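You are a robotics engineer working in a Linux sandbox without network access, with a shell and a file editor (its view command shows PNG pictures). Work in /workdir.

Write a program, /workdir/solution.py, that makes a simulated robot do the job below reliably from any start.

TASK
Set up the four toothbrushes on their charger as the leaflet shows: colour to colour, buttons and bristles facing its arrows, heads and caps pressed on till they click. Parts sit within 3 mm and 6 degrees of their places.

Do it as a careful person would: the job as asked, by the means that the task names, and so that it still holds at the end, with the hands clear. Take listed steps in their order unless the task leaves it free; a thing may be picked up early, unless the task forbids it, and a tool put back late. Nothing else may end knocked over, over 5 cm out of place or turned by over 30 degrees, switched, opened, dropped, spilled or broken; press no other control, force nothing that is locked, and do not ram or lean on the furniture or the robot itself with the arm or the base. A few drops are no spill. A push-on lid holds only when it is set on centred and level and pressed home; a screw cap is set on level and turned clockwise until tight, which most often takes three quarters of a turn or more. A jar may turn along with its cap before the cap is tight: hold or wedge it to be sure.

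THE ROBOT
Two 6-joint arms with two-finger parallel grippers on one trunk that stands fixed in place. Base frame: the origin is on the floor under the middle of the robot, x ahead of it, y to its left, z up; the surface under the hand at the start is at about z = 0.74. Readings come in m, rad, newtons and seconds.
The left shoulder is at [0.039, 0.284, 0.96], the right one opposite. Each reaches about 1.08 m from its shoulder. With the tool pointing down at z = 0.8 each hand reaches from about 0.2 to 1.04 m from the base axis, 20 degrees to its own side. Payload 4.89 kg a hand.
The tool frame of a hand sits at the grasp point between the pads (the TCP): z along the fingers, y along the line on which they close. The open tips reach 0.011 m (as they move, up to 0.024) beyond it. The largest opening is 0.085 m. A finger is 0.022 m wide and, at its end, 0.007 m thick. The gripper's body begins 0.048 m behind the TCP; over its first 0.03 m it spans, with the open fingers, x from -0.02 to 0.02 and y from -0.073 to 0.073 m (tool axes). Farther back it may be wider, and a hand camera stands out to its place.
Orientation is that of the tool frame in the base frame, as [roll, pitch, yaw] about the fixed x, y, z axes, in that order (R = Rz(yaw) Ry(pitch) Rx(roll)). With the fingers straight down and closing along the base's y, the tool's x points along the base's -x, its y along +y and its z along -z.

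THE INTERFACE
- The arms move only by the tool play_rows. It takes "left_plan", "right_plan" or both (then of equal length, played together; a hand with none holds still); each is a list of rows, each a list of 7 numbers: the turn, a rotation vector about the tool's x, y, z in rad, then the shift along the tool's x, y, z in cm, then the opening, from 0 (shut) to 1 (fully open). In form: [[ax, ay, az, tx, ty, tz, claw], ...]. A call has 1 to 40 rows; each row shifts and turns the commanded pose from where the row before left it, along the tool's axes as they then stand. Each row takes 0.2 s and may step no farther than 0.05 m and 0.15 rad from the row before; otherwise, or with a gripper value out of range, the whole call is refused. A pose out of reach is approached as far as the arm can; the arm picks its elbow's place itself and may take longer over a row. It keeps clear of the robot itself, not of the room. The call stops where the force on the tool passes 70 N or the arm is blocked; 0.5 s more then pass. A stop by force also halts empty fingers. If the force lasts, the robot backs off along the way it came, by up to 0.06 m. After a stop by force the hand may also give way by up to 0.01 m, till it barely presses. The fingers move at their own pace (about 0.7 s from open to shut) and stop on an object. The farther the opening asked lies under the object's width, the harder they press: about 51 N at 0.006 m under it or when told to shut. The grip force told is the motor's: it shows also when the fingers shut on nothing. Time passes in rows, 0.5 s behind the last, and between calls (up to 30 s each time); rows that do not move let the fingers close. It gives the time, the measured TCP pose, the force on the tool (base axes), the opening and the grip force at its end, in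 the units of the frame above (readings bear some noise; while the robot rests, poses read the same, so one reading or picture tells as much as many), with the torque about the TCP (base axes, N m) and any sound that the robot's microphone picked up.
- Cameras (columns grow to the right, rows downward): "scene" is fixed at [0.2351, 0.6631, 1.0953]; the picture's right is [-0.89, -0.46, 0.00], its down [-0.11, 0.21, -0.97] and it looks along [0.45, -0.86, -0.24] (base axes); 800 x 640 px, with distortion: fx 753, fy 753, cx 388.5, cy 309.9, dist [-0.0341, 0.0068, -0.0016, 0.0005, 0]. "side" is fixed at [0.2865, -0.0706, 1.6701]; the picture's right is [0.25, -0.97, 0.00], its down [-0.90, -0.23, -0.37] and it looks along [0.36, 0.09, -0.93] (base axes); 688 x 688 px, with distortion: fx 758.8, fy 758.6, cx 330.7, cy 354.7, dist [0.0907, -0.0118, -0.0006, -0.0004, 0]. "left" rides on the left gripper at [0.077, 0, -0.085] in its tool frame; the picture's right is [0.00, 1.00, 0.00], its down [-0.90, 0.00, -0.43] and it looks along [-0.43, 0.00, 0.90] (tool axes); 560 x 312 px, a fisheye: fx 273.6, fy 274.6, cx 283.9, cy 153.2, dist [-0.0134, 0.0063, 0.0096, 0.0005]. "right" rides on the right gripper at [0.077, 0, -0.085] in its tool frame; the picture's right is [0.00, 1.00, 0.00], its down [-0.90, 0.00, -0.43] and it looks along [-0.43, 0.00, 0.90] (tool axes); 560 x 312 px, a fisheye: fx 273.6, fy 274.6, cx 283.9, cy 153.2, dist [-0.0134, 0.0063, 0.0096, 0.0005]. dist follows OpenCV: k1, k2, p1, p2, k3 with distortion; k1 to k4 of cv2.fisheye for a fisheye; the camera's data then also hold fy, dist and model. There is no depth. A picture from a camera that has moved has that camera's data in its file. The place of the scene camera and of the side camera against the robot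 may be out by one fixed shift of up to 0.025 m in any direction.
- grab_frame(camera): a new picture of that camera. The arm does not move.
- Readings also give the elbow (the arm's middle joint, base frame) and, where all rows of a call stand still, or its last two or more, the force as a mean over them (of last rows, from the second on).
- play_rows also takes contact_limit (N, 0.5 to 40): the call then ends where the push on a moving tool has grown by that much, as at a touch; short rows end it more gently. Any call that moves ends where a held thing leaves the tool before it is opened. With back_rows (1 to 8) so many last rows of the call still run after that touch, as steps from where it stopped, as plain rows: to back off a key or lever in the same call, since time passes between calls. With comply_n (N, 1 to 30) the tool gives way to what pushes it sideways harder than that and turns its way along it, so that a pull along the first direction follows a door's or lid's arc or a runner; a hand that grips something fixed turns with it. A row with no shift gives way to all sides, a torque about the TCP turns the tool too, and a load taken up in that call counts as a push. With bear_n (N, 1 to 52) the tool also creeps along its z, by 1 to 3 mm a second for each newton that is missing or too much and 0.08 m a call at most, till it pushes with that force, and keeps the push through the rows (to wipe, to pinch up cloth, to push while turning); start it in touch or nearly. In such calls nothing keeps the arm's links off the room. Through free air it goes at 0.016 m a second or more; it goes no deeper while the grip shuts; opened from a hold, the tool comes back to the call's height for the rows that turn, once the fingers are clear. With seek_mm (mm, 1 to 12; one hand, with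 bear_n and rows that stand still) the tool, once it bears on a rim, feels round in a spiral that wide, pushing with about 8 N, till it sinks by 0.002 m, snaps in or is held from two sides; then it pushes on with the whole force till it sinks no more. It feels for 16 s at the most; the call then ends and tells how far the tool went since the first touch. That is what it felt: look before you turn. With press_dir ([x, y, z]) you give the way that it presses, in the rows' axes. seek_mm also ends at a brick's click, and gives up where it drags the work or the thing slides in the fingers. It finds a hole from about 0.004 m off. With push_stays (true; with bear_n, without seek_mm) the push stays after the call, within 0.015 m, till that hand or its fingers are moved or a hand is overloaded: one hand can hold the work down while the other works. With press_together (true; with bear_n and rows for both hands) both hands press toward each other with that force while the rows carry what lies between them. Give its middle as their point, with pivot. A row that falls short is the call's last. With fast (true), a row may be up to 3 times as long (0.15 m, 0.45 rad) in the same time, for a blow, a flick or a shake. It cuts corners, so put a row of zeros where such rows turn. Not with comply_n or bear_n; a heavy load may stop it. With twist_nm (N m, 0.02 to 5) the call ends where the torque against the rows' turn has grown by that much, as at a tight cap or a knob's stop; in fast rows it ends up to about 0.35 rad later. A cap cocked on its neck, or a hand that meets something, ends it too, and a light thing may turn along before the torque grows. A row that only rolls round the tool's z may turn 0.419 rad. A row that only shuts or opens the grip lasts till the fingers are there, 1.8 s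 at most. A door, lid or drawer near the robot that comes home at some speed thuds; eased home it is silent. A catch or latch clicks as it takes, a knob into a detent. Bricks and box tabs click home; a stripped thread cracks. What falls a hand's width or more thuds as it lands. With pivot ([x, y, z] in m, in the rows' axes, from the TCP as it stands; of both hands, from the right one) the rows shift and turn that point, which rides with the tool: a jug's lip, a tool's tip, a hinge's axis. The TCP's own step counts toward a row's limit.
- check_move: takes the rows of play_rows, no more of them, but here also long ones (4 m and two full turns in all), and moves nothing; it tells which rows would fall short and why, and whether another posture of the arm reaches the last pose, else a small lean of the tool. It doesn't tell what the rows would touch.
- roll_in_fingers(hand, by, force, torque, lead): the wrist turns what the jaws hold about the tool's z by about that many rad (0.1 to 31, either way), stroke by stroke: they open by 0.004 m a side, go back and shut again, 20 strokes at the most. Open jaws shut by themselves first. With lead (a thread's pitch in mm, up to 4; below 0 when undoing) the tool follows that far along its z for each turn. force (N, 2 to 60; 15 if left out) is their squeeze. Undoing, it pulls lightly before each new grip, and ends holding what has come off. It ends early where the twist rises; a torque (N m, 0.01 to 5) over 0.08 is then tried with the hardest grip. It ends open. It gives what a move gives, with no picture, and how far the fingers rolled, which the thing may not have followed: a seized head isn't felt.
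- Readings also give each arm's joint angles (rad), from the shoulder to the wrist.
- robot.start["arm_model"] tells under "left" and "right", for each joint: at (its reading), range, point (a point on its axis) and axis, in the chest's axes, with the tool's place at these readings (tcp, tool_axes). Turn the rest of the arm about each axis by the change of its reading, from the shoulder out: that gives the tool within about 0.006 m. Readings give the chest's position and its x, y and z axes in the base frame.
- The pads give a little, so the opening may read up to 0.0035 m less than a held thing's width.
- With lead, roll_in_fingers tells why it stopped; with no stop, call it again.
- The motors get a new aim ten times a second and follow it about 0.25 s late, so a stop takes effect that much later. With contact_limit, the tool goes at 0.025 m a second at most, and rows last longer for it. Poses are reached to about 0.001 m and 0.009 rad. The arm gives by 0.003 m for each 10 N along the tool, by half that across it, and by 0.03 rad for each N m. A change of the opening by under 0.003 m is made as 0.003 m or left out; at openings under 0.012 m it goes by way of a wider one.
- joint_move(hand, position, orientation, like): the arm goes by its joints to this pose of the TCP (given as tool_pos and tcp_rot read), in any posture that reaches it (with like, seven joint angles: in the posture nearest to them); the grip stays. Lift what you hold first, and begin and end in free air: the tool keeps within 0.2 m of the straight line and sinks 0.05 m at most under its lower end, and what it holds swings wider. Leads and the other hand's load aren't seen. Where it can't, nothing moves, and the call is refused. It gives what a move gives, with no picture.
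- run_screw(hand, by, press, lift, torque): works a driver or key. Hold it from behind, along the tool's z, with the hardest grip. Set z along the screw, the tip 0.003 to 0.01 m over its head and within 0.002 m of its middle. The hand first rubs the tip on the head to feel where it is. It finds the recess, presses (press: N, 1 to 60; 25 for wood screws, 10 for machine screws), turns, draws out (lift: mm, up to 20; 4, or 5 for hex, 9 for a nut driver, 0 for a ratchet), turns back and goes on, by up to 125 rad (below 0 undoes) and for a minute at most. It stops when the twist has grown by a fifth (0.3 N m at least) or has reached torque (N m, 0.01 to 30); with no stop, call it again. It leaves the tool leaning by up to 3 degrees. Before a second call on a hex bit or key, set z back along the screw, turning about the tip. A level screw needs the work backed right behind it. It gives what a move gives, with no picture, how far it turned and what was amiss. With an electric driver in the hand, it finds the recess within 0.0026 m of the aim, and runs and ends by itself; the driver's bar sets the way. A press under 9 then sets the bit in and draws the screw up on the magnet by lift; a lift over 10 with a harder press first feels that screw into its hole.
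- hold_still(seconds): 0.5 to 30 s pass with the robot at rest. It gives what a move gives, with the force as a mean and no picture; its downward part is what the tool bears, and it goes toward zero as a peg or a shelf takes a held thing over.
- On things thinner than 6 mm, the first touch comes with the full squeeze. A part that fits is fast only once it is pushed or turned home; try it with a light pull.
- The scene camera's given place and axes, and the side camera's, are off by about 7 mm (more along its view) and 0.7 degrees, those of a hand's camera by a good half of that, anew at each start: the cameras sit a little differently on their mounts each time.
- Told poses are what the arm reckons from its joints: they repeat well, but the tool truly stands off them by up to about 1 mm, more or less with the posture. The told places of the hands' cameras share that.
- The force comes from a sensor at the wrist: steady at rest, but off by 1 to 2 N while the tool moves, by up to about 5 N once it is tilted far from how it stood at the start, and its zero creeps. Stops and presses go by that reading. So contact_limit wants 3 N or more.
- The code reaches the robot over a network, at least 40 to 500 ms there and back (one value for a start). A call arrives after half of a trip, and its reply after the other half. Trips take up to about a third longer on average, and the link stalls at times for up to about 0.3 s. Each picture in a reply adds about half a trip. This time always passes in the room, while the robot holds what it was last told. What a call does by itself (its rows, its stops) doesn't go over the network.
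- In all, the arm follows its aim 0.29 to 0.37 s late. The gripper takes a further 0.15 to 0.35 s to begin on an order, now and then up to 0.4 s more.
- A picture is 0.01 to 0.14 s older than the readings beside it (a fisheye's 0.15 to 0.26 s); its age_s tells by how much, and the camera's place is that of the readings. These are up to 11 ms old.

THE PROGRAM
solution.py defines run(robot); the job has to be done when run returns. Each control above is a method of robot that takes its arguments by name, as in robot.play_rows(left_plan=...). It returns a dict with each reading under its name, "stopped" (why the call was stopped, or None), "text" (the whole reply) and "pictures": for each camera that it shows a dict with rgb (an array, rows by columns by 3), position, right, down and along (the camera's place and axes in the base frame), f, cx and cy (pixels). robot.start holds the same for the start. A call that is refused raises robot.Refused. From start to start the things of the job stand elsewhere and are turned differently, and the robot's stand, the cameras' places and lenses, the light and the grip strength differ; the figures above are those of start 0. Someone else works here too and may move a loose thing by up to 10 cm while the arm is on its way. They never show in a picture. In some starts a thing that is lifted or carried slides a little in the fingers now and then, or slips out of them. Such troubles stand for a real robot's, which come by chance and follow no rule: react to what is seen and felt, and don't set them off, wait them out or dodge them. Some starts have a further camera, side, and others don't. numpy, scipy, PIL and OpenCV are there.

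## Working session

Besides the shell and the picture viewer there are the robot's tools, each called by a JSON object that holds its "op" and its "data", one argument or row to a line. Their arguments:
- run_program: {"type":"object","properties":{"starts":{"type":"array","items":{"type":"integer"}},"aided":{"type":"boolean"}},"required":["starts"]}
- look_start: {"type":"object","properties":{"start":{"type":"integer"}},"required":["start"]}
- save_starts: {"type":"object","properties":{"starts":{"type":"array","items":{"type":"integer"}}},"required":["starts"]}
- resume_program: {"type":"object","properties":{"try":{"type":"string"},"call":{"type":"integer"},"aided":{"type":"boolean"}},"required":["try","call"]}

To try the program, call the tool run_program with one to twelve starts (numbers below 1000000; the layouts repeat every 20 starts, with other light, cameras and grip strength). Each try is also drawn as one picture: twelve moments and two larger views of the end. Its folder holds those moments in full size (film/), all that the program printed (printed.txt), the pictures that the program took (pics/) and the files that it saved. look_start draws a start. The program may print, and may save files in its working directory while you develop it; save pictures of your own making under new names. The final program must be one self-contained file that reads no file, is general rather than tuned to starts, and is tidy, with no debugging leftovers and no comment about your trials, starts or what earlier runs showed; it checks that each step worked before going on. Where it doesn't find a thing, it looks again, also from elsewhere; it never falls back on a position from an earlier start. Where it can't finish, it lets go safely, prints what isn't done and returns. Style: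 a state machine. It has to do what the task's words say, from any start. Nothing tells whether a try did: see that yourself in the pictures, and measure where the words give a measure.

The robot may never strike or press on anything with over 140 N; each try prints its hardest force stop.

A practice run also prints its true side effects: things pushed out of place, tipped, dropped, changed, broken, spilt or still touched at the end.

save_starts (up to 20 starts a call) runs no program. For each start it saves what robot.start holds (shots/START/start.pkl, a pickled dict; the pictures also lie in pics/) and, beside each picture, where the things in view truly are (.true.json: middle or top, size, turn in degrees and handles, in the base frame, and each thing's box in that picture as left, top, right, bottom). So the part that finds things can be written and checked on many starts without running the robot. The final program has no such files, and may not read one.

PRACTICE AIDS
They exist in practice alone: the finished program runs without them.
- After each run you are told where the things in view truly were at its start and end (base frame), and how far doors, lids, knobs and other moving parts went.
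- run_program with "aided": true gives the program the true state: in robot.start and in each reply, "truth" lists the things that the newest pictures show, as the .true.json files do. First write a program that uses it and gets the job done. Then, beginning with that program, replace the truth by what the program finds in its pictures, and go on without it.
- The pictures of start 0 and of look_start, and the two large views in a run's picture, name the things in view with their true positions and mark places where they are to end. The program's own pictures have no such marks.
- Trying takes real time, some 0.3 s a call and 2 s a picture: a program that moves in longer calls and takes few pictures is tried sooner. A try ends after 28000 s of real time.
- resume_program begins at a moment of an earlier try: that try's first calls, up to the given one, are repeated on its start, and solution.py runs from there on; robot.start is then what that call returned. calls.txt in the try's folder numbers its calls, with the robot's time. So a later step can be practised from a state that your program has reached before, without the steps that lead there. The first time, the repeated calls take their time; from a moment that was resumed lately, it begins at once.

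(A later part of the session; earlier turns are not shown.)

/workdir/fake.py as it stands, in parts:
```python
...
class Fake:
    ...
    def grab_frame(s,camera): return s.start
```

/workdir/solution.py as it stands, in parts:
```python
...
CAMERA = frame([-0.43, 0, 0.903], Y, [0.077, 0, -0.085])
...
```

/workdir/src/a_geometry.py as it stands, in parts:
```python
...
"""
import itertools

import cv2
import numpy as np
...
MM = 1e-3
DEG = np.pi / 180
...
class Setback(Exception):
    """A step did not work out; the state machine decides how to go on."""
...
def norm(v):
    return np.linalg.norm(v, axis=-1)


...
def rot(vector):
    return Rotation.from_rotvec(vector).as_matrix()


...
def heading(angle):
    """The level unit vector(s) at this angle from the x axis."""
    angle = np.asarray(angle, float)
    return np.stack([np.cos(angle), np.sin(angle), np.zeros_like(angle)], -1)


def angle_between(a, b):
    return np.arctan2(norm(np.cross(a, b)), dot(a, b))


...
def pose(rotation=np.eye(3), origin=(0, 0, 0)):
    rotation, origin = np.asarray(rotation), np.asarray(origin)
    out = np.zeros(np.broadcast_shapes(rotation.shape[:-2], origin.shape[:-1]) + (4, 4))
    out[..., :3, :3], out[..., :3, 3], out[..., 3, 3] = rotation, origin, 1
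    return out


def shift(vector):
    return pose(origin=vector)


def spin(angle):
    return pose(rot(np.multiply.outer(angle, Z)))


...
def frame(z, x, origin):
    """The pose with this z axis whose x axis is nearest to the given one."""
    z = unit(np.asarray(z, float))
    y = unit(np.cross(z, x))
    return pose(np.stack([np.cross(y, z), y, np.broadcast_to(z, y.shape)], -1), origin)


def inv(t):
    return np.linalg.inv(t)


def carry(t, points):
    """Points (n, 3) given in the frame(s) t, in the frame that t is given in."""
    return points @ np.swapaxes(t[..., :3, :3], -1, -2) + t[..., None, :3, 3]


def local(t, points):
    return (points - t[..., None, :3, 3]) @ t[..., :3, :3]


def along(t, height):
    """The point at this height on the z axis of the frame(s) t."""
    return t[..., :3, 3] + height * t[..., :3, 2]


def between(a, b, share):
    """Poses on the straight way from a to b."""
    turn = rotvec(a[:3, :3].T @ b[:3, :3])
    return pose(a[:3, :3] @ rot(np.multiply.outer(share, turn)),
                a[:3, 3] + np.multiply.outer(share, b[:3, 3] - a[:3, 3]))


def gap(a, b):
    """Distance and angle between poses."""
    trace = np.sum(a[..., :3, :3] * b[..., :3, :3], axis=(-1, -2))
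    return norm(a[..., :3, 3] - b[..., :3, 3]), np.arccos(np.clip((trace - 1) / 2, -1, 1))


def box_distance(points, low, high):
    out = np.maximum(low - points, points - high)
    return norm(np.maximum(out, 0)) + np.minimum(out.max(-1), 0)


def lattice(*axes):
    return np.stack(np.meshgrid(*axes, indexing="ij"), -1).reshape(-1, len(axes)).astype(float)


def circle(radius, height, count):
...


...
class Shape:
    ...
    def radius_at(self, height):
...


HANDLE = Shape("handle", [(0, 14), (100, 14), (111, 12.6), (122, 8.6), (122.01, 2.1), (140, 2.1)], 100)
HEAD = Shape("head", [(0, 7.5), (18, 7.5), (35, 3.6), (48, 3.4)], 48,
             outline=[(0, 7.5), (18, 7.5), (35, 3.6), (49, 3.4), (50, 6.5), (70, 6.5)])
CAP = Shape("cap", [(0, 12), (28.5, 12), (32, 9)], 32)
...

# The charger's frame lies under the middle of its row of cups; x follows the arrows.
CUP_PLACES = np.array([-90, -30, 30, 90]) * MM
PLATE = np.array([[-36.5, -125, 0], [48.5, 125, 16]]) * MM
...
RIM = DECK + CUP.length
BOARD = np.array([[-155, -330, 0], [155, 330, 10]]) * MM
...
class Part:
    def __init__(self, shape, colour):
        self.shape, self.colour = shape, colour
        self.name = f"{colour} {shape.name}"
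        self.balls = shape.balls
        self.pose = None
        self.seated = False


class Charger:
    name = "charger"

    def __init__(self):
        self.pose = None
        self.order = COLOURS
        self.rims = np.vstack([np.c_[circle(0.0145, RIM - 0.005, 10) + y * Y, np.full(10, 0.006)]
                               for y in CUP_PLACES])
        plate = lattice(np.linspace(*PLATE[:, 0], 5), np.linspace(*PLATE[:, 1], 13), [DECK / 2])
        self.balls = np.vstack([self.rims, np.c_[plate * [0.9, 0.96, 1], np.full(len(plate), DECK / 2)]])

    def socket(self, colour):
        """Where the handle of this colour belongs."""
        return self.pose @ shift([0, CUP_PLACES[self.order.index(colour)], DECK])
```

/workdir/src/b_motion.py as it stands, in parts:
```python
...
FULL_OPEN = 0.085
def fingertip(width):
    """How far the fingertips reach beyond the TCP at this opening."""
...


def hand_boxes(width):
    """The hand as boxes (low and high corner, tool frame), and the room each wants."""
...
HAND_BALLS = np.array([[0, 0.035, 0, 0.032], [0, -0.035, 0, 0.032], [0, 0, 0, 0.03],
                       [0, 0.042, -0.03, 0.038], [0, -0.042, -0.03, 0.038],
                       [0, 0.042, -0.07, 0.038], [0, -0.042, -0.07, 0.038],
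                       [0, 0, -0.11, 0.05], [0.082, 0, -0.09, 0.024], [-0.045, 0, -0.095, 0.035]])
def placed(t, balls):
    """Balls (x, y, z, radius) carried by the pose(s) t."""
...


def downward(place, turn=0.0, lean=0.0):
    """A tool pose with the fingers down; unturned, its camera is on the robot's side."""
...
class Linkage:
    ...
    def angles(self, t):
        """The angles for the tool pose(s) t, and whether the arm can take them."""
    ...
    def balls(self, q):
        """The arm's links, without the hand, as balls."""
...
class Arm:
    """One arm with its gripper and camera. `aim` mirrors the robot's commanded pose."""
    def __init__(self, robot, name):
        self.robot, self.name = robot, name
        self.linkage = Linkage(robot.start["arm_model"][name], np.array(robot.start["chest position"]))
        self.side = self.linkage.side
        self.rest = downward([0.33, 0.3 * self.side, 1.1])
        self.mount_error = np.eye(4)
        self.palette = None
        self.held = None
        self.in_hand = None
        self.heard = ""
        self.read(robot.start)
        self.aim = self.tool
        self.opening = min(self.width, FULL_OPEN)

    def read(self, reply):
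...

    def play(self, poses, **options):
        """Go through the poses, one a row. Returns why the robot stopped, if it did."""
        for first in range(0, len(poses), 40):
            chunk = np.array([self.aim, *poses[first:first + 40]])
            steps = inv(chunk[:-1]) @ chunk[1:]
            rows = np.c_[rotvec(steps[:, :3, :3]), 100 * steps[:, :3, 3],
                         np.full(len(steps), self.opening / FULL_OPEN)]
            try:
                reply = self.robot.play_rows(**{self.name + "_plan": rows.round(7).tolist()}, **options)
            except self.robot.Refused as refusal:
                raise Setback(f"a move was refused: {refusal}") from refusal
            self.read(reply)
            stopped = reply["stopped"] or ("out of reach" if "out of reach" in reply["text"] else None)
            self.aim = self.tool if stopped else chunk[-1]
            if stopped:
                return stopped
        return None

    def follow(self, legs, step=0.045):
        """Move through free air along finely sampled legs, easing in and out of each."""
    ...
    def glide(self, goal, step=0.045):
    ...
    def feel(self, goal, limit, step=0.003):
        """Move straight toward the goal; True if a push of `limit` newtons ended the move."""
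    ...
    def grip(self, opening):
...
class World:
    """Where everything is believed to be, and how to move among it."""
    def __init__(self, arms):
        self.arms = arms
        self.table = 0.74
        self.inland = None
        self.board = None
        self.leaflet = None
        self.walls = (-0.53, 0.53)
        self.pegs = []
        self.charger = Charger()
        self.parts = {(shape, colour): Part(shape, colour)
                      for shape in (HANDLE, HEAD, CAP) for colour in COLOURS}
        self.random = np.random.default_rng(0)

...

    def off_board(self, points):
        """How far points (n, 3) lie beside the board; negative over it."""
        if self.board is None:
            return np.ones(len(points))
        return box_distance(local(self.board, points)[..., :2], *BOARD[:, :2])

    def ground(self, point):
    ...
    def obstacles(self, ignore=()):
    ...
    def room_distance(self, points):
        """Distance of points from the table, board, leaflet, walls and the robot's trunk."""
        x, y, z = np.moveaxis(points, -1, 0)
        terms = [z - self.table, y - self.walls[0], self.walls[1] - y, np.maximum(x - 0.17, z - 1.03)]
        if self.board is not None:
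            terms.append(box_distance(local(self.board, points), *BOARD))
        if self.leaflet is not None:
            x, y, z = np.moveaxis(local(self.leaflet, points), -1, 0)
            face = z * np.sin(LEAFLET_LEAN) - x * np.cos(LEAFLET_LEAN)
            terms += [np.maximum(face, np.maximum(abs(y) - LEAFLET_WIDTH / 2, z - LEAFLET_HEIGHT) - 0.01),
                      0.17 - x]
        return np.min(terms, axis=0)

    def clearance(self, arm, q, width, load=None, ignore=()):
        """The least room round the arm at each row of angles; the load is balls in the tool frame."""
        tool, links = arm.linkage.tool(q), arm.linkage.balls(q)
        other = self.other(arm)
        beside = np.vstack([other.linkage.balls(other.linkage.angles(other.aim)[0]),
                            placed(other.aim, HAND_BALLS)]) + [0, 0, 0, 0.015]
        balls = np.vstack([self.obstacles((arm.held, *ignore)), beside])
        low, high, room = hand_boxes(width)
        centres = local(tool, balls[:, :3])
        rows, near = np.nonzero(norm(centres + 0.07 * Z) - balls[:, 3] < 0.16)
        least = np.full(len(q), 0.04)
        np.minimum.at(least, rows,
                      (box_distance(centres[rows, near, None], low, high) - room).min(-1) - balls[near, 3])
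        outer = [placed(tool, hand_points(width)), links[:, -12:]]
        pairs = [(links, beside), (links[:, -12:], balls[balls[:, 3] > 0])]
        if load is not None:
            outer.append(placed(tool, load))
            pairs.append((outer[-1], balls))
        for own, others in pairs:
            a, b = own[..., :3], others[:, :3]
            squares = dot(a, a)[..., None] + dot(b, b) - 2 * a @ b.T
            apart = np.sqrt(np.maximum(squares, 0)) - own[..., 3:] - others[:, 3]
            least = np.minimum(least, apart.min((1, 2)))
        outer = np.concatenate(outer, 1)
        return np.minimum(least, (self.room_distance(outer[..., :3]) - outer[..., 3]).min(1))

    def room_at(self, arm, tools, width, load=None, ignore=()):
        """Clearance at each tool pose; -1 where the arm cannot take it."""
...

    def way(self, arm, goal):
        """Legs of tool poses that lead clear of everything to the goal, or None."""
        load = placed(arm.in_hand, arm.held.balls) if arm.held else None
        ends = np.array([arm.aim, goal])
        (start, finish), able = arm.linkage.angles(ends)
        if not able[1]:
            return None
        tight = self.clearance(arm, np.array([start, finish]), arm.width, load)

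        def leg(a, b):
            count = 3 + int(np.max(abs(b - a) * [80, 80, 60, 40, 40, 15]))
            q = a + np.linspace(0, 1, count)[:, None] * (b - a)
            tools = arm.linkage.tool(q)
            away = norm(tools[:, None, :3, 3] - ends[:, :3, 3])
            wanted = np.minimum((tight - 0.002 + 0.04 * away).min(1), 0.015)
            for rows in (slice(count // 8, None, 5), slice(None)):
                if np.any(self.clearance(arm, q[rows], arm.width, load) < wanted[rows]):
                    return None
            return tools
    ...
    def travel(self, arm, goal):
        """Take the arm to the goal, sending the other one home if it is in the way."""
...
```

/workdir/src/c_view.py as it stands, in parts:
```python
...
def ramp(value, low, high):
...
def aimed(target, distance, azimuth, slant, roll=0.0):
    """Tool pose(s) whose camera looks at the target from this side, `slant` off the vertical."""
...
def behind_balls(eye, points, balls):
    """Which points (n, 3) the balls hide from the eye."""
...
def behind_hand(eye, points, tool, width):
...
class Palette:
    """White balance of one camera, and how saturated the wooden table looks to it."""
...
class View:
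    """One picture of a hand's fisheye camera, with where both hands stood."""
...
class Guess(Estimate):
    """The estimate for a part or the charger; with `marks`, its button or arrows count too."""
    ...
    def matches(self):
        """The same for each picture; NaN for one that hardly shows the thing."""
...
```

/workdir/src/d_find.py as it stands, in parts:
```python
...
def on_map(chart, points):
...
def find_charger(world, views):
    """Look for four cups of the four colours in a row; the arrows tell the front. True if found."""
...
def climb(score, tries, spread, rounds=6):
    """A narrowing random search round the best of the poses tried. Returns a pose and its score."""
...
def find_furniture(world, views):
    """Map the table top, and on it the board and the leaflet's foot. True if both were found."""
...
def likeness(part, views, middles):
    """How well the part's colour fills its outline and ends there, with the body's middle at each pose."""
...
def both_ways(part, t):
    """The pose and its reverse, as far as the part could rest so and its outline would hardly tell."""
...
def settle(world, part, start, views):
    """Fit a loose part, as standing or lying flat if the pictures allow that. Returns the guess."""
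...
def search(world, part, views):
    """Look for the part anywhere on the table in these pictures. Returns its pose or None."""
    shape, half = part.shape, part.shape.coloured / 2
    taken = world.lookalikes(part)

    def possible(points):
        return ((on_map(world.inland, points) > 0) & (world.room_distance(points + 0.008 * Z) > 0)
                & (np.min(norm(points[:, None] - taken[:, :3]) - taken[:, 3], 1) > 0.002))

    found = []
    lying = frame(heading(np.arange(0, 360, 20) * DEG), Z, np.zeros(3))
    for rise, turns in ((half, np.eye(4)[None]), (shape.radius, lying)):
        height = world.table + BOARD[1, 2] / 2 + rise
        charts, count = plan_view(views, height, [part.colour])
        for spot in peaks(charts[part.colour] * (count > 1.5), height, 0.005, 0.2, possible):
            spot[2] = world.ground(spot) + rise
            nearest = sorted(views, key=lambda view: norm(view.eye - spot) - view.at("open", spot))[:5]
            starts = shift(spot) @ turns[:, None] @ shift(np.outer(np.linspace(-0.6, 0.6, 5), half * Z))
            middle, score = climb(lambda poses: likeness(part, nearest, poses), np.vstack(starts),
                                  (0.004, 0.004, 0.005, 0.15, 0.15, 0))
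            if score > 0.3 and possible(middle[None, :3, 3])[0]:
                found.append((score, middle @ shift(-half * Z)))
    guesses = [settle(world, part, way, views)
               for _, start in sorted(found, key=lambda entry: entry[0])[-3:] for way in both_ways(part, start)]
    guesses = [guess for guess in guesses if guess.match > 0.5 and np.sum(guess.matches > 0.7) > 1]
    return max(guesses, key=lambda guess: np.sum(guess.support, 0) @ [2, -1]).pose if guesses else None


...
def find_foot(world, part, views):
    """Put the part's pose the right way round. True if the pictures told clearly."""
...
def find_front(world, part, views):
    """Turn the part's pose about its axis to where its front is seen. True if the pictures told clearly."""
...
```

```bash
cd /workdir && python - <<'E'
s=open('src/b_motion.py').read()
s=s.replace('''    def off_board(self, points):''','''    def mate(self, part):
        """What the part is set on."""
        return self.charger if part.shape is HANDLE else self.parts[HANDLE if part.shape is HEAD else HEAD, part.colour]

    def seat(self, part):
        """Where the part belongs, facing the charger's arrows."""
        socket = self.charger.socket(part.colour)
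        below = socket if part.shape is HANDLE else self.mate(part).pose
        return frame(below[:3, 2], socket[:3, 0], along(below, SEAT_HEIGHT[part.shape]))

    def off_board(self, points):''')
s=s.replace("terms = [z - self.table, y","terms = [z - self.table - self.clutter, y")
s=s.replace("""        self.inland = None
""","""        self.clutter = HANDLE.length + BOARD[1, 2]  # Kept clear of until the parts are found.
        self.inland = None  # A map of the distance from the table's edge.
""")
open('src/b_motion.py','w').write(s)
s=open('src/a_geometry.py').read()
s=s.replace('''
# The charger's frame''','''
# How high a seated part's foot is on what bears it, and how far it slides on to get there.
SEAT_HEIGHT = {HANDLE: 0, HEAD: 0.122, CAP: 0.041}
OVERLAP = {HANDLE: 0.022, HEAD: 0.018, CAP: 0.029}

# The charger's frame''')
s=s.replace('''        self.seated = False

''','''        self.seated = False
        self.tries = 0

''').replace('''    name = "charger"
''','''    name, seated = "charger", True
''')
s=s.replace('''def angle_between(a, b):''','''def bearing(v):
    return np.arctan2(v[..., 1], v[..., 0])


def angle_between(a, b):''')
open('src/a_geometry.py','w').write(s)
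s=open('src/d_find.py').read()
s=s.replace('''    guesses = [settle(world, part, way, views)
               for _, start in sorted(found, key=lambda entry: entry[0])[-3:] for way in both_ways(part, start)]
''','''    starts = [way for _, start in sorted(found, key=lambda entry: entry[0])[-3:] for way in both_ways(part, start)]
    if part.tries and world.mate(part).seated:
        starts += [world.seat(part) @ shift(rise * Z) for rise in np.linspace(0, OVERLAP[shape], 4)]
    guesses = [settle(world, part, start, views) for start in starts]
''')
open('src/d_find.py','w').write(s)
E
cat > src/e_look.py <<'E'


# ------------------------------------------------------------------- looking

# Where each hand photographs its half of the table from: x, y, z, turn and lean in degrees.
SURVEY = np.array([[0.33, 0.3, 1.1, 0, 0], [0.55, 0.28, 1.05, 15, 0], [0.74, 0.26, 1.03, -10, 8],
                   [0.72, 0.05, 1.03, 0, 8], [0.55, 0.07, 1.05, 0, 0], [0.38, 0.07, 1.05, 0, -15]])


def look(world, arm):
    picture = arm.robot.grab_frame(camera=arm.name)["pictures"][arm.name]
    return View(picture, arm, [(each.tool, each.width) for each in world.arms])


def look_around(world, arm, scatter):
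    """Photograph the arm's half of the table, from places up to `scatter` off the usual ones."""
    views = []
    for x, y, z, turn, lean in SURVEY:
        place = [x, y * arm.side, z] + world.random.uniform([-1, -1, 0], 1) * scatter
        legs = world.way(arm, downward(place, turn * arm.side * DEG, lean * DEG), 0.01)
        if legs:
            arm.follow(legs)
            views.append(look(world, arm))
    world.travel(arm, arm.rest)
    return views


def look_at(world, arm, points, azimuth, slant, distance, ignore=(), unlike=(), roll=0.0):
    """Photograph the points from about this side, with a free view that is unlike the views given."""
    target, other = points.mean(0), world.other(arm)
    farther, aside, slants, rolled = lattice([0, 0.03, 0.06, 0.1, 0.15], np.arange(-180, 180, 15) * DEG,
                                             np.arange(10, 71, 15) * DEG, np.arange(-180, 180, 90) * DEG).T
    tools = aimed(target, distance + farther, azimuth + aside, slants, roll + rolled)
    eyes = (tools @ CAMERA)[:, :3, 3]
    cost = 6 * farther + 0.7 * abs(aside) + 1.5 * abs(slants - slant) + 0.3 * abs(rolled)
    for view in unlike:
        cost += 3 * ramp(angle_between(eyes - target, view.eye - target), 50 * DEG, 0)
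    best = np.argsort(np.where(arm.linkage.angles(tools)[1], cost, np.inf))[:500]
    best = best[world.room_at(arm, tools[best], arm.width) > 0.014][:80]
    blockers = np.vstack([world.obstacles(ignore), other.links()])
    hidden = np.array([np.mean(behind_balls(eye, points, blockers) | behind_hand(eye, points, other.tool, other.width))
                       for eye in eyes[best]])
    for tool in tools[best[np.argsort(cost[best] + 3 * hidden)]][:12:3]:
        legs = world.way(arm, tool)
        if legs:
            arm.follow(legs)
            return look(world, arm)
    raise Setback(f"the {arm.name} camera finds no place to look from")


def body_points(part, low=0.0, high=1.0):
    """Points on the part's coloured body, between these shares of its length."""
    heights = np.linspace(low, high, 4) * part.shape.coloured
    return carry(part.pose, np.vstack([circle(part.shape.radius_at(height), height, 4) for height in heights]))


def upright(part):
    return part.pose[2, 2] > np.cos(20 * DEG)


def examine(world, arm, part):
    """Look at a loose part from several sides, until its place, its foot and its front are all clear."""
    views, misses = [], 0
    for turn in np.array([35, -35, 0, 110, -110, 180]) * DEG * -arm.side:
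        axis = part.pose[:3, 2]
        end_on = part.shape is CAP and abs(axis[2]) < 0.7
        azimuth = bearing(-np.copysign(1, axis[0]) * axis) if end_on else np.pi
        views.append(look_at(world, arm, body_points(part), azimuth + turn, (55 if end_on else 40) * DEG,
                             0.15 + 0.3 * part.shape.length, [part], views[-2:]))
        if len(views) < 2:
            continue
        guess = settle(world, part, part.pose, views)
        found = guess.pose
        if not np.all(guess.matches[-2:] > 0.7):
            views, misses = views[-2:], misses + 1
            found = search(world, part, views)
        if found is not None:
            moved = norm(along(found, part.shape.coloured / 2) - along(part.pose, part.shape.coloured / 2))
            part.pose = found
            if (moved < 0.03 and find_foot(world, part, views)
                    and (part.shape is CAP or not upright(part) or find_front(world, part, views))):
                return
        elif misses > 1:
            break
    raise Setback(f"the {part.name} cannot be made out where it was")


def held_guess(world, arm):
    """A guess at the held part that allows for how it may slide between the pads."""
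    part = arm.held
    stray = (0.001, 0.006, 0.006, 0.2, 0.02, 0.2 if part.shape is HANDLE else 0.001)
    return Guess(world, part, part.pose, stray, frame(part.pose[:3, 2], arm.tool[:3, 1], arm.tool[:3, 3]))


def standing_guess(world, thing, start):
    """A guess at the charger, or at a part on it, which may lean a little in its cup."""
    if thing is world.charger:
        return Guess(world, thing, start, (0.003, 0.003, 0.001, 0.003, 0.003, 0.02), marks=True)
    return Guess(world, thing, start, (0.0015, 0.0015, 0.004, 0.03, 0.03, 0.1 if thing.shape is HANDLE else 0.001),
                 world.charger.socket(thing.colour), marks=True)


def see_in_hand(world, arm):
    """Learn from the arm's own camera how the part sits in its fingers. Returns the view."""
    part, view = arm.held, look(world, arm)
    guess = held_guess(world, arm)
    fit([guess], [view], WIDE_REACHES[2:])
    if guess.match < 0.75:
        to_middle = arm.in_hand @ shift(part.shape.coloured / 2 * Z)
        slid, _ = climb(lambda tools: likeness(part, [view], tools @ to_middle), arm.tool[None],
                        (0.008, 0.001, 0.008, 0, 0.3, 0), rounds=8)
        other = held_guess(world, arm)
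        other.pose = slid @ arm.in_hand
        fit([other], [view], WIDE_REACHES[2:])
        guess = max(guess, other, key=lambda each: each.match)
    if guess.match < 0.45:
        raise Setback(f"the {part.name} does not show in the fingers")
    arm.hold(part, guess.pose)
    return view
E
cat > src/f_plan.py <<'E'


# ----------------------------------------------------------- planning grasps

PAD_HALF = 0.011
SPARE = 0.014
SQUEEZE = 0.008
STANDOFF = 0.05
# Heights at which a part may be gripped, with its width there; the first is the grip for seating it.
GRIPS = {HANDLE: np.array([(98, 28), (62, 28), (30, 28)]) * MM,
         HEAD: np.array([(51.5, 10), (17.5, 15), (39, 7.2), (9, 15)]) * MM,
         CAP: np.array([(18, 24), (12, 24)]) * MM}


class Grasp:
    """A tool pose in a thing's frame, with the openings before, on and while squeezing the thing."""

    def __init__(self, tool, width, cost=0.0, seats=False, spare=SPARE):
        self.tool, self.width, self.cost, self.seats = tool, width, cost, seats
        self.wide, self.tight = width + spare, max(width - SQUEEZE, 0)


def pinch(point, closing, onto, tilt, shallow, width):
    """The tool pose that takes this point at its fingertips, `shallow` short of their middle."""
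    fingers = rot(tilt * closing) @ onto
    return frame(fingers, np.cross(closing, fingers), point - shallow * onto - (fingertip(width) - PAD_HALF) * fingers)


def grasps_for(part):
    """The ways to grip the part as it rests, with the fingers pointing somewhat down."""
    shape, down = part.shape, -part.pose[2, :3]
    standing = abs(down[2]) > 0.9
    sides = (np.arange(-180, 180, 15) if standing else bearing(down) / DEG + np.array([0, -20, 20])) * DEG
    shallows = [0] if standing else [0, 0.003, 0.006, 0.008, 0.0105, 0.012]
    grasps = []
    for side, rise, shallow, flip in lattice(sides, np.arange(-90, 91, 10) * DEG, shallows, [1, -1]):
        onto, closing = heading(side), heading(side + np.pi / 2)
        if (np.cos(rise) * onto - np.sin(rise) * Z) @ down < 0.3:
            continue
        for rank, (height, width) in enumerate(GRIPS[shape]):
            by_brush = shape is HEAD and rank == 0
            if by_brush and not (standing and abs(np.sin(side)) < 0.01):
                continue
            tool = pinch(height * Z, flip * closing, onto, flip * rise, shallow, width)
            cost = 40 * shallow + 0.2 * rank + (0.2 if shape is CAP else 0.8) * (np.pi / 2 - rise)
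            cost += 0.25 * (shape is HANDLE) * abs(bearing(tool[:3, 0]))
            seats = rank == 0 and (shape is CAP or upright(part) and rise > 45 * DEG)
            grasps.append(Grasp(tool, width, cost, seats))
    if shape is CAP and not standing:
        grasps += [Grasp(pinch(CAP.length / 2 * Z, flip * Z, heading(bearing(down)), tilt, shallow, CAP.length),
                         CAP.length, 40 * shallow)
                   for tilt, shallow, flip in lattice(np.arange(-50, 51, 10) * DEG, shallows[:3], [1, -1])]
    return grasps


def charger_grasps():
    """The fingers dip into the two middle cups and close on the walls between them."""
    tools = frame(-Z, np.array([X, -X]), (RIM + 0.005) * Z)
    return [Grasp(tool, 0.039, spare=0.01) for tool in tools]


def backed(tools, distance):
    return tools @ shift(-distance * Z)


def access_cost(world, arm, thing, tools, grasp, lift):
    """What it costs to close or open the hand at each tool pose; infinite where there is no room."""
    q, able = arm.linkage.angles(tools)
    cost = np.where(able, 0.4 * (1 + tools[:, 2, 2]) + 0.3 * abs(q[:, 4]) + ramp(abs(q[:, 5]), 2.2, 3.2)
                    + ramp(q[:, 2], 0.6, 0.2) - 0.8 * arm.side * tools[:, 1, 3], np.inf)
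    for poses, width in ((tools, grasp.width), (tools, grasp.wide), (shift(lift * Z) @ tools, grasp.width),
                         *((backed(tools, share * STANDOFF), grasp.wide) for share in (0.3, 0.6, 1))):
        alive = np.isfinite(cost)
        room = world.room_at(arm, poses[alive], width, ignore=[thing])
        cost[alive] += np.where(room > 0.0012, 0.0015 / np.maximum(room, 0.0012), np.inf)
    return cost


def cheapest_goal(world, arm, thing, grasp, goals, lift):
    cost = goals.cost + access_cost(world, arm, thing, goals.poses @ grasp.tool, grasp, lift)
    return (cost.min(), goals.poses[np.argmin(cost)]) if len(cost) else (np.inf, None)


def plan_move(world, thing, grasps, goals_for, lift):
    """The best arm, grasp and goal for moving the thing, or None."""
    picks = []
    for arm, width in itertools.product(world.arms, sorted({grasp.width for grasp in grasps})):
        alike = [grasp for grasp in grasps if grasp.width == width]
        tools = np.array([grasp.tool for grasp in alike])
        costs = access_cost(world, arm, thing, thing.pose @ tools, alike[0], lift)
        low, high, _ = hand_boxes(alike[0].wide)
        for cost, grasp in zip(costs, alike):
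            if np.isfinite(cost) and (thing is world.charger or 0.002 < np.min(
                    box_distance(local(grasp.tool, thing.balls[:, :3])[:, None], low, high) - thing.balls[:, 3:])):
                picks.append((cost + grasp.cost, arm, grasp))
    least, best = np.inf, None
    for rank, (cost, arm, grasp) in enumerate(sorted(picks, key=lambda pick: pick[0])[:120]):
        if best and rank >= 40:
            break
        more, goal = cheapest_goal(world, arm, thing, grasp, goals_for(grasp), lift)
        if cost + more < least:
            least, best = cost + more, Move(arm, grasp, goal, cost + more)
    return best


def free_spots(world, thing, radius):
    """Places where a thing of this radius rests flat, and a cost that is low where there is room all round."""
    spots = lattice(np.arange(0.36, 0.85, 0.02), np.arange(-0.36, 0.37, 0.02), [world.table])
    off_board = world.off_board(spots)
    spots[:, 2] += BOARD[1, 2] * (off_board < 0)
    others = world.obstacles([thing])
    room = np.min(norm(spots[:, None, :2] - others[:, :2]) - others[:, 3] - 0.3 * (others[:, 2] - world.table),
                  axis=1, initial=1)
    room = np.minimum(room, -local(world.leaflet, spots)[:, 0] - 0.05)
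    inland = on_map(world.inland, spots)
    flat = (abs(off_board) > radius + 0.01) & (inland > radius + 0.03) & (room > radius)
    return spots[flat], (3 * ramp(room - radius, 0.12, 0) + 3 * ramp(inland, 0.2, 0))[flat]


def resting_goals(world, part, standing):
    """A function that lists, for a grasp, where the part could be stood up or laid down in the open."""
    spots, cost = free_spots(world, part, 0.03 if standing else max(part.shape.length / 2, 0.05))
    cost = cost + norm(spots[:, :2] - [0.58, 0])
    chosen = []
    for i in np.argsort(cost):
        if len(chosen) < 3 and all(norm(spots[i] - spots[chosen]) > 0.1):
            chosen.append(i)

    def goals_for(grasp):
        if standing:
            poses = spin(np.arange(0, 360, 30) * DEG)
        else:
            overhead = np.cross(grasp.tool[:3, 1], Z)
            behind = along(grasp.tool, -0.05)
            overhead = overhead * np.sign(overhead @ behind) if norm(overhead) > 0.5 else behind
            poses = (frame(heading(np.arange(120, 241, 30) * DEG), Z, part.shape.radius * Z)
                     @ spin(-bearing(overhead)) @ shift(-part.shape.length / 2 * Z))
        return Goals((shift(spots[chosen])[:, None] @ poses).reshape(-1, 4, 4), np.repeat(cost[chosen], len(poses)))

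    return goals_for


def seat_goals(world, part):
    """A cap is round and may go on turned any way."""
    turns = np.arange(0, 360, 15 if part.shape is CAP else 360) * DEG
    return Goals(world.seat(part) @ spin(turns), np.zeros(len(turns)))


def charger_goals(world):
    """Flat places between the arms, with the arrows toward the robot."""
    spots, cost = free_spots(world, world.charger, PLATE[1, 0])
    poses = shift(spots) @ spin(np.pi)
    cost = cost + 5 * abs(spots[:, 1]) + 2 * abs(spots[:, 0] - 0.52)
    off_board = world.off_board(carry(poses, lattice(*PLATE.T[:2], [0])))
    others = world.obstacles([world.charger])
    room = np.min(box_distance(local(poses, others[:, :3])[..., :2], *PLATE[:, :2]) - others[:, 3], 1, initial=1)
    fits = np.flatnonzero((np.all(off_board > 0.012, 1) | np.all(off_board < -0.005, 1)) & (room > 0.03))
    cost += 3 * ramp(room, 0.13, 0)
    best = fits[np.argsort(cost[fits])[:8]]
    return Goals(poses[best], cost[best])
E
cat > src/z_job.py <<'E'


# --------------------------------------------------------- the state machine

MOST_TRIES = 8
MOST_SETBACKS = 25
HARDEST_PRESS = 54


class Job:
    """Each state is a method that returns the next state; a Setback leads to `recover`."""

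    def __init__(self, robot):
        self.world = World([Arm(robot, "left"), Arm(robot, "right")])
        self.views = []
        self.charger_moves = 0
        self.inspections = 0
        self.setbacks = 0
        self.thing = self.move = None
        self.to_seat = False
        self.aims = 0

    def run(self):
        state = self.survey
        while state:
            try:
                state = state()
            except Setback as setback:
                print(f"{state.__name__}: {setback}")
                self.setbacks += 1
                state = self.recover if self.setbacks < MOST_SETBACKS else self.finish

    # ---- getting to know the table

    def survey(self):
        world = self.world
        scatter = 0.04 if self.views else 0
        self.park()
        self.views = [view for arm in world.arms for view in look_around(world, arm, scatter)]
        for arm in world.arms:
            arm.palette = arm.palette or Palette([view for view in self.views if view.arm is arm])
        return self.identify if all(arm.calibrated for arm in world.arms) else self.calibrate

    def calibrate(self):
        world = self.world
        if not (find_furniture(world, self.views) and find_charger(world, self.views)):
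            raise Setback("the board, the leaflet or the charger is not in sight")
        front = world.charger.pose[:3, 0]
        near = bearing(-np.copysign(1, front[0]) * front)
        for arm in (arm for arm in world.arms if not arm.calibrated):
            views = [view for view in self.views if view.arm is arm]
            for turn, slant, roll in np.array([(0, 45, 0), (180, 45, 180), (0, 10, 0), (90, 20, 0), (180, 15, 0)]) * DEG:
                views.append(look_at(world, arm, along(world.charger.pose, RIM)[None], near - arm.side * turn, slant,
                                     0.21, [world.charger], roll=roll))
            world.travel(arm, arm.rest)
            arm.calibrated = calibrate(world, arm, views)
            if not arm.calibrated:
                raise Setback(f"the {arm.name} camera's pictures of the charger disagree")
        return self.identify

    def identify(self):
        world = self.world
        if not find_furniture(world, self.views):
            raise Setback("the board or the leaflet is not in sight")
        loose = [part for part in world.parts.values() if not part.seated]
        for part in loose:
            part.pose = None
        self.follow_charger()
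        for part in 2 * sorted(loose, key=lambda part: -part.shape.radius):
            if part.pose is None:
                part.pose = search(world, part, self.views)
                if part.pose is not None and part.shape is HEAD and not part.tries:
                    world.pegs.append(part.pose[:3, 3])
        world.clutter = 0
        return self.choose

    def follow_charger(self):
        """Find the charger in the survey, wherever it now is; what is seated on it goes along."""
        world = self.world
        before = world.charger.pose
        riders = {part: inv(before) @ part.pose for part in world.parts.values() if part.seated}

        def put(place):
            world.charger.pose = place
            for part, relative in riders.items():
                part.pose = place @ relative

        for anew in (False, True):
            if not anew or find_charger(world, self.views):
                put(world.charger.pose)
                guess = Guess(world, world.charger, world.charger.pose, marks=True)
                fit([guess], self.views, WIDE_REACHES[2:])
                if guess.match > 0.7:
                    return put(guess.pose)
        put(before)
        raise Setback("the charger cannot be made out")

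    # ---- deciding what to do next

    def choose(self):
        world = self.world
        charger = world.charger.pose
        well_placed = (angle_between(charger[:3, 2], Z) < 2 * DEG and angle_between(charger[:3, 0], -X) < 15 * DEG
                       and abs(charger[1, 3]) < 0.12 and abs(world.off_board(charger[None, :3, 3])[0]) > 0.045)
        if not well_placed and self.charger_moves < 4 and not any(part.seated for part in world.parts.values()):
            self.charger_moves += 1
            return self.plan_charger
        for shape in (HANDLE, HEAD, CAP):
            due = [part for part in world.parts.values() if part.shape is shape and not part.seated
                   and world.mate(part).seated and part.tries < MOST_TRIES]
            if due:
                self.thing = min(due, key=lambda part: -1 if part.pose is None else part.tries + part.pose[0, 3])
                self.thing.tries += 1
                return self.survey if self.thing.pose is None else self.plan_part
        return self.inspect

    def plan_charger(self):
        world = self.world
        goals = charger_goals(world)
        self.thing, self.to_seat = world.charger, False
        self.move = plan_move(world, world.charger, charger_grasps(), lambda grasp: goals, 0.03)
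        return self.pick if self.move else self.choose

    def plan_part(self):
        """Take the part straight to its seat if a grasp allows that, else to where it can be gripped anew."""
        world, part = self.world, self.thing
        nearer = max(world.arms, key=lambda arm: arm.side * part.pose[1, 3])
        world.travel(world.other(nearer), world.other(nearer).rest)
        examine(world, nearer, part)
        if self.sits_right(part):
            part.seated = True
            return self.choose
        grasps, seats, lift = grasps_for(part), seat_goals(world, part), OVERLAP[part.shape] + 0.02
        self.move = plan_move(world, part, [grasp for grasp in grasps if grasp.seats], lambda grasp: seats, lift)
        self.to_seat = bool(self.move)
        self.move = (self.move or plan_move(world, part, grasps, resting_goals(world, part, True), 0.03)
                     or plan_move(world, part, grasps, resting_goals(world, part, False), 0.03))
        if not self.move:
            print(f"plan_part: there is no room yet to grip the {part.name}")
        return self.pick if self.move else self.choose

    def sits_right(self, part):
        off = inv(self.world.seat(part)) @ part.pose
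        return (norm(off[:3, 3]) < 0.0025 and angle_between(off[:3, 2], Z) < 5 * DEG
                and (part.shape is not HANDLE or abs(bearing(off[:3, 0])) < 3.5 * DEG))

    # ---- moving one thing

    def pick(self):
        world, thing, (arm, grasp, _, _) = self.world, self.thing, self.move
        world.travel(world.other(arm), world.other(arm).rest)
        arm.grip(grasp.wide)
        world.travel(arm, backed(thing.pose @ grasp.tool, STANDOFF))
        guess = Guess(world, thing, thing.pose, (0.0007, 0.0007, 0.0002, 0.003, 0.003, 0.01), shift(thing.pose[:3, 3]))
        fit([guess], [look(world, arm)], WIDE_REACHES[3:])
        if guess.matches[0] < 0.5 or gap(guess.pose, thing.pose)[0] > 0.004:
            raise Setback(f"the {thing.name} is no longer where it was")
        thing.pose = guess.pose
        tool = thing.pose @ grasp.tool
        arm.glide(backed(tool, 0.8 * STANDOFF))
        if arm.feel(tool, 7, 0.004) and gap(arm.tool, tool)[0] > 0.003:
            arm.glide(backed(tool, STANDOFF))
            raise Setback(f"the fingers met something on their way to the {thing.name}")
        arm.grip(grasp.tight)
        if not -0.004 < arm.width - grasp.width < (0.0012 if getattr(thing, "shape", None) is HEAD and self.to_seat else 0.004):
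            width = arm.width
            self.let_go(arm)
            raise Setback(f"the grip on the {thing.name} is {width / MM:.1f} mm wide")
        arm.hold(thing, arm.tool @ inv(grasp.tool))
        on_charger = thing is not world.charger and thing.pose[2, 3] > world.ground(thing.pose[:3, 3]) + 0.015
        arm.glide(shift((0.04 if on_charger else 0.025) * Z) @ arm.aim, 0.01)
        self.aims = 0
        return self.line_up if self.to_seat else self.set_down

    def set_down(self):
        world, (arm, _, goal, _) = self.world, self.move
        world.travel(arm, shift(0.025 * Z) @ goal @ inv(arm.in_hand))
        if arm.held is not world.charger:
            see_in_hand(world, arm)
        tool = goal @ inv(arm.in_hand)
        arm.glide(shift(0.015 * Z) @ tool, 0.01)
        arm.feel(shift(-0.008 * Z) @ tool, 6 if arm.held is world.charger else 3.5, 0.0015)
        self.let_go(arm)
        return self.survey if self.thing is world.charger else self.plan_again

    def plan_again(self):
        self.thing.tries += 0.5
        return self.plan_part if self.thing.tries < MOST_TRIES else self.choose

    def over_seat(self, arm, height):
        """The tool pose that holds the part this far over its seat."""
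        seat = self.world.seat(arm.held)
        if arm.held.shape is CAP:
            seat = frame(seat[:3, 2], self.move.goal[:3, 0], seat[:3, 3])
        return seat @ shift(np.multiply.outer(height, Z)) @ inv(arm.in_hand)

    def line_up(self):
        """Hold the part over its seat, and measure one against the other with both cameras."""
        world, part, arm = self.world, self.thing, self.move.arm
        mate, watcher, overlap = world.mate(part), world.other(arm), OVERLAP[part.shape]
        self.aims += 1
        if self.aims > 4:
            raise Setback(f"the {part.name} does not go on")
        world.travel(arm, self.over_seat(arm, overlap + 0.02))
        points = np.vstack([body_points(part, 0, 0.8), carry(world.seat(part), circle(0.012, overlap, 8))
                            if mate is world.charger else body_points(mate, 0.3, 0.9)])
        front = bearing(world.charger.pose[:3, 0])
        watched = []
        for turn in (130, 40):
            watched.append(look_at(world, watcher, points, front - watcher.side * turn * DEG, 55 * DEG, 0.2,
                                   [part, mate], watched))
        views = [see_in_hand(world, arm), *watched]
        if part.shape is HANDLE and not find_front(world, part, views):
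            raise Setback(f"the button of the {part.name} does not show")
        held, below = held_guess(world, arm), standing_guess(world, mate, mate.pose)
        held.marks = True
        fit([held, below], views, WIDE_REACHES[3:], loose=[[view] for view in watched])
        if below.match < 0.5:
            raise Setback(f"the {mate.name} is no longer where it was")
        if np.any(held.matches < 0.5):
            return self.line_up
        mate.pose = below.pose
        arm.hold(part, held.pose)
        path = self.over_seat(arm, np.linspace(0, overlap + 0.01, 4))
        if world.room_at(arm, path, arm.width).min() < 0:
            raise Setback(f"the {part.name} has slid too far in the fingers")
        arm.glide(self.over_seat(arm, overlap + 0.007), 0.008)
        before = part.pose
        see_in_hand(world, arm)
        if gap(before, part.pose)[0] > 0.002:
            return self.line_up
        arm.hold(part, before)
        return self.press

    def press(self):
        """Slide the part on; a head or cap is then pressed harder, step by step, until it clicks."""
        world, part, arm = self.world, self.thing, self.move.arm
        seat, unloaded, arm.heard = world.seat(part), arm.force, ""
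        arm.feel(self.over_seat(arm, -0.008), 15, 0.0025)
        if local(seat, part.pose[None, :3, 3])[0, 2] > (0.004 if part.shape is HANDLE else OVERLAP[part.shape] - 0.004):
            arm.glide(self.over_seat(arm, OVERLAP[part.shape] + 0.02), 0.008)
            return self.line_up
        for _ in range(0 if part.shape is HANDLE else 16):
            if "snap" in arm.heard or (arm.force - unloaded) @ seat[:3, 2] > HARDEST_PRESS:
                break
            if arm.play(shift(np.outer([-0.001, -0.0025], seat[:3, 2])) @ arm.aim):
                break
        arm.play(between(arm.aim, arm.tool, np.array([0.4, 0.8, 1])))
        self.let_go(arm)
        return self.verify

    def verify(self):
        world, part, arm = self.world, self.thing, self.move.arm
        views = [look(world, each) for each in (arm, world.other(arm))]
        mate = world.mate(part)
        guess, below = standing_guess(world, part, world.seat(part)), standing_guess(world, mate, mate.pose)
        fit([guess, below], views, WIDE_REACHES[2:], loose=[views[1:]])
        if min(guess.match, below.match) > 0.5:
            part.pose, mate.pose = guess.pose, below.pose
            part.seated = self.sits_right(part)
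        if "snap" in arm.heard and part.shape is not HANDLE:
            part.seated, part.pose = True, world.seat(part)
        return self.choose

    def let_go(self, arm):
        arm.held = None
        arm.grip(max(self.move.grasp.wide, min(arm.width + 0.008, FULL_OPEN)))
        arm.glide(backed(arm.aim, STANDOFF), 0.015)

    # ---- ending, and going on after a setback

    def inspect(self):
        return self.finish

    def recover(self):
        """Put down what is still held, then look at everything afresh."""
        world = self.world
        for arm in world.arms:
            if arm.held and arm.width < self.move.grasp.width - 0.005:
                arm.held.pose, arm.held = (arm.held.pose if arm.held is world.charger else None), None
            if arm.held:
                grasp = Grasp(inv(arm.in_hand), self.move.grasp.width)
                goal = None
                for standing in (True, False) if self.to_seat else ():
                    cost, goal = cheapest_goal(world, arm, arm.held, grasp, resting_goals(world, arm.held, standing)(grasp), 0.03)
                    if np.isfinite(cost):
                        self.move, self.to_seat = Move(arm, grasp, goal, cost), False
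                        return self.set_down
                self.lower(arm)
        return self.survey

    def lower(self, arm):
        """Let down what the arm holds just where it is."""
        arm.feel(shift((self.world.table - arm.aim[2, 3]) * Z) @ arm.aim, 5, 0.004)
        self.let_go(arm)

    def park(self):
        for arm in sorted(self.world.arms, key=lambda arm: -arm.side * arm.aim[1, 3]):
            self.world.travel(arm, arm.rest)
            arm.grip(FULL_OPEN)

    def finish(self):
        try:
            for arm in self.world.arms:
                if arm.held:
                    self.lower(arm)
            self.park()
        except Setback as setback:
            print(f"finish: {setback}")
        missing = [part.name for part in self.world.parts.values() if not part.seated]
        print("Not done: " + ", ".join(missing) if missing else "All four toothbrushes are set up.")


def run(robot):
    Job(robot).run()
E
python - <<'E'
s=open('/workdir/src/b_motion.py').read()
s=s.replace('''    def play(self, poses, **options):''','''    def hold(self, thing, place):
        thing.pose, self.held, self.in_hand = place, thing, inv(self.tool) @ place

    def links(self):
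        return self.linkage.balls(self.linkage.angles(self.aim)[0])

    def play(self, poses, **options):''')
s=s.replace('''        beside = np.vstack([other.linkage.balls(other.linkage.angles(other.aim)[0]),
                            placed(other.aim, HAND_BALLS)]) + [0, 0, 0, 0.015]''','''        beside = np.vstack([other.links(), placed(other.aim, HAND_BALLS)]) + [0, 0, 0, 0.015]''')
s=s.replace("        self.palette = None\n","        self.calibrated = False\n        self.palette = None\n")
s=s.replace('''    def way(self, arm, goal):
        """Legs of tool poses that lead clear of everything to the goal, or None."""''','''    def way(self, arm, goal, room=-0.002):
        """Legs of tool poses that lead clear of everything to a goal with this much room, or None."""''')
s=s.replace('''        if not able[1]:
            return None
        tight = self.clearance(arm, np.array([start, finish]), arm.width, load)
''','''        tight = self.clearance(arm, np.array([start, finish]), arm.width, load)
        if not able[1] or tight[1] < room:
            return None
''')
open('/workdir/src/b_motion.py','w').write(s)
s=open('/workdir/src/f_plan.py').read()
s=s.replace('''

class Grasp:''','''
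Goals = namedtuple("Goals", "poses cost")
Move = namedtuple("Move", "arm grasp goal cost")


class Grasp:''')
open('/workdir/src/f_plan.py','w').write(s)
s=open('/workdir/src/a_geometry.py').read()
s=s.replace("import itertools\n","import itertools\nfrom collections import namedtuple\n")
open('/workdir/src/a_geometry.py','w').write(s)
E
```

```text
(no output)
```

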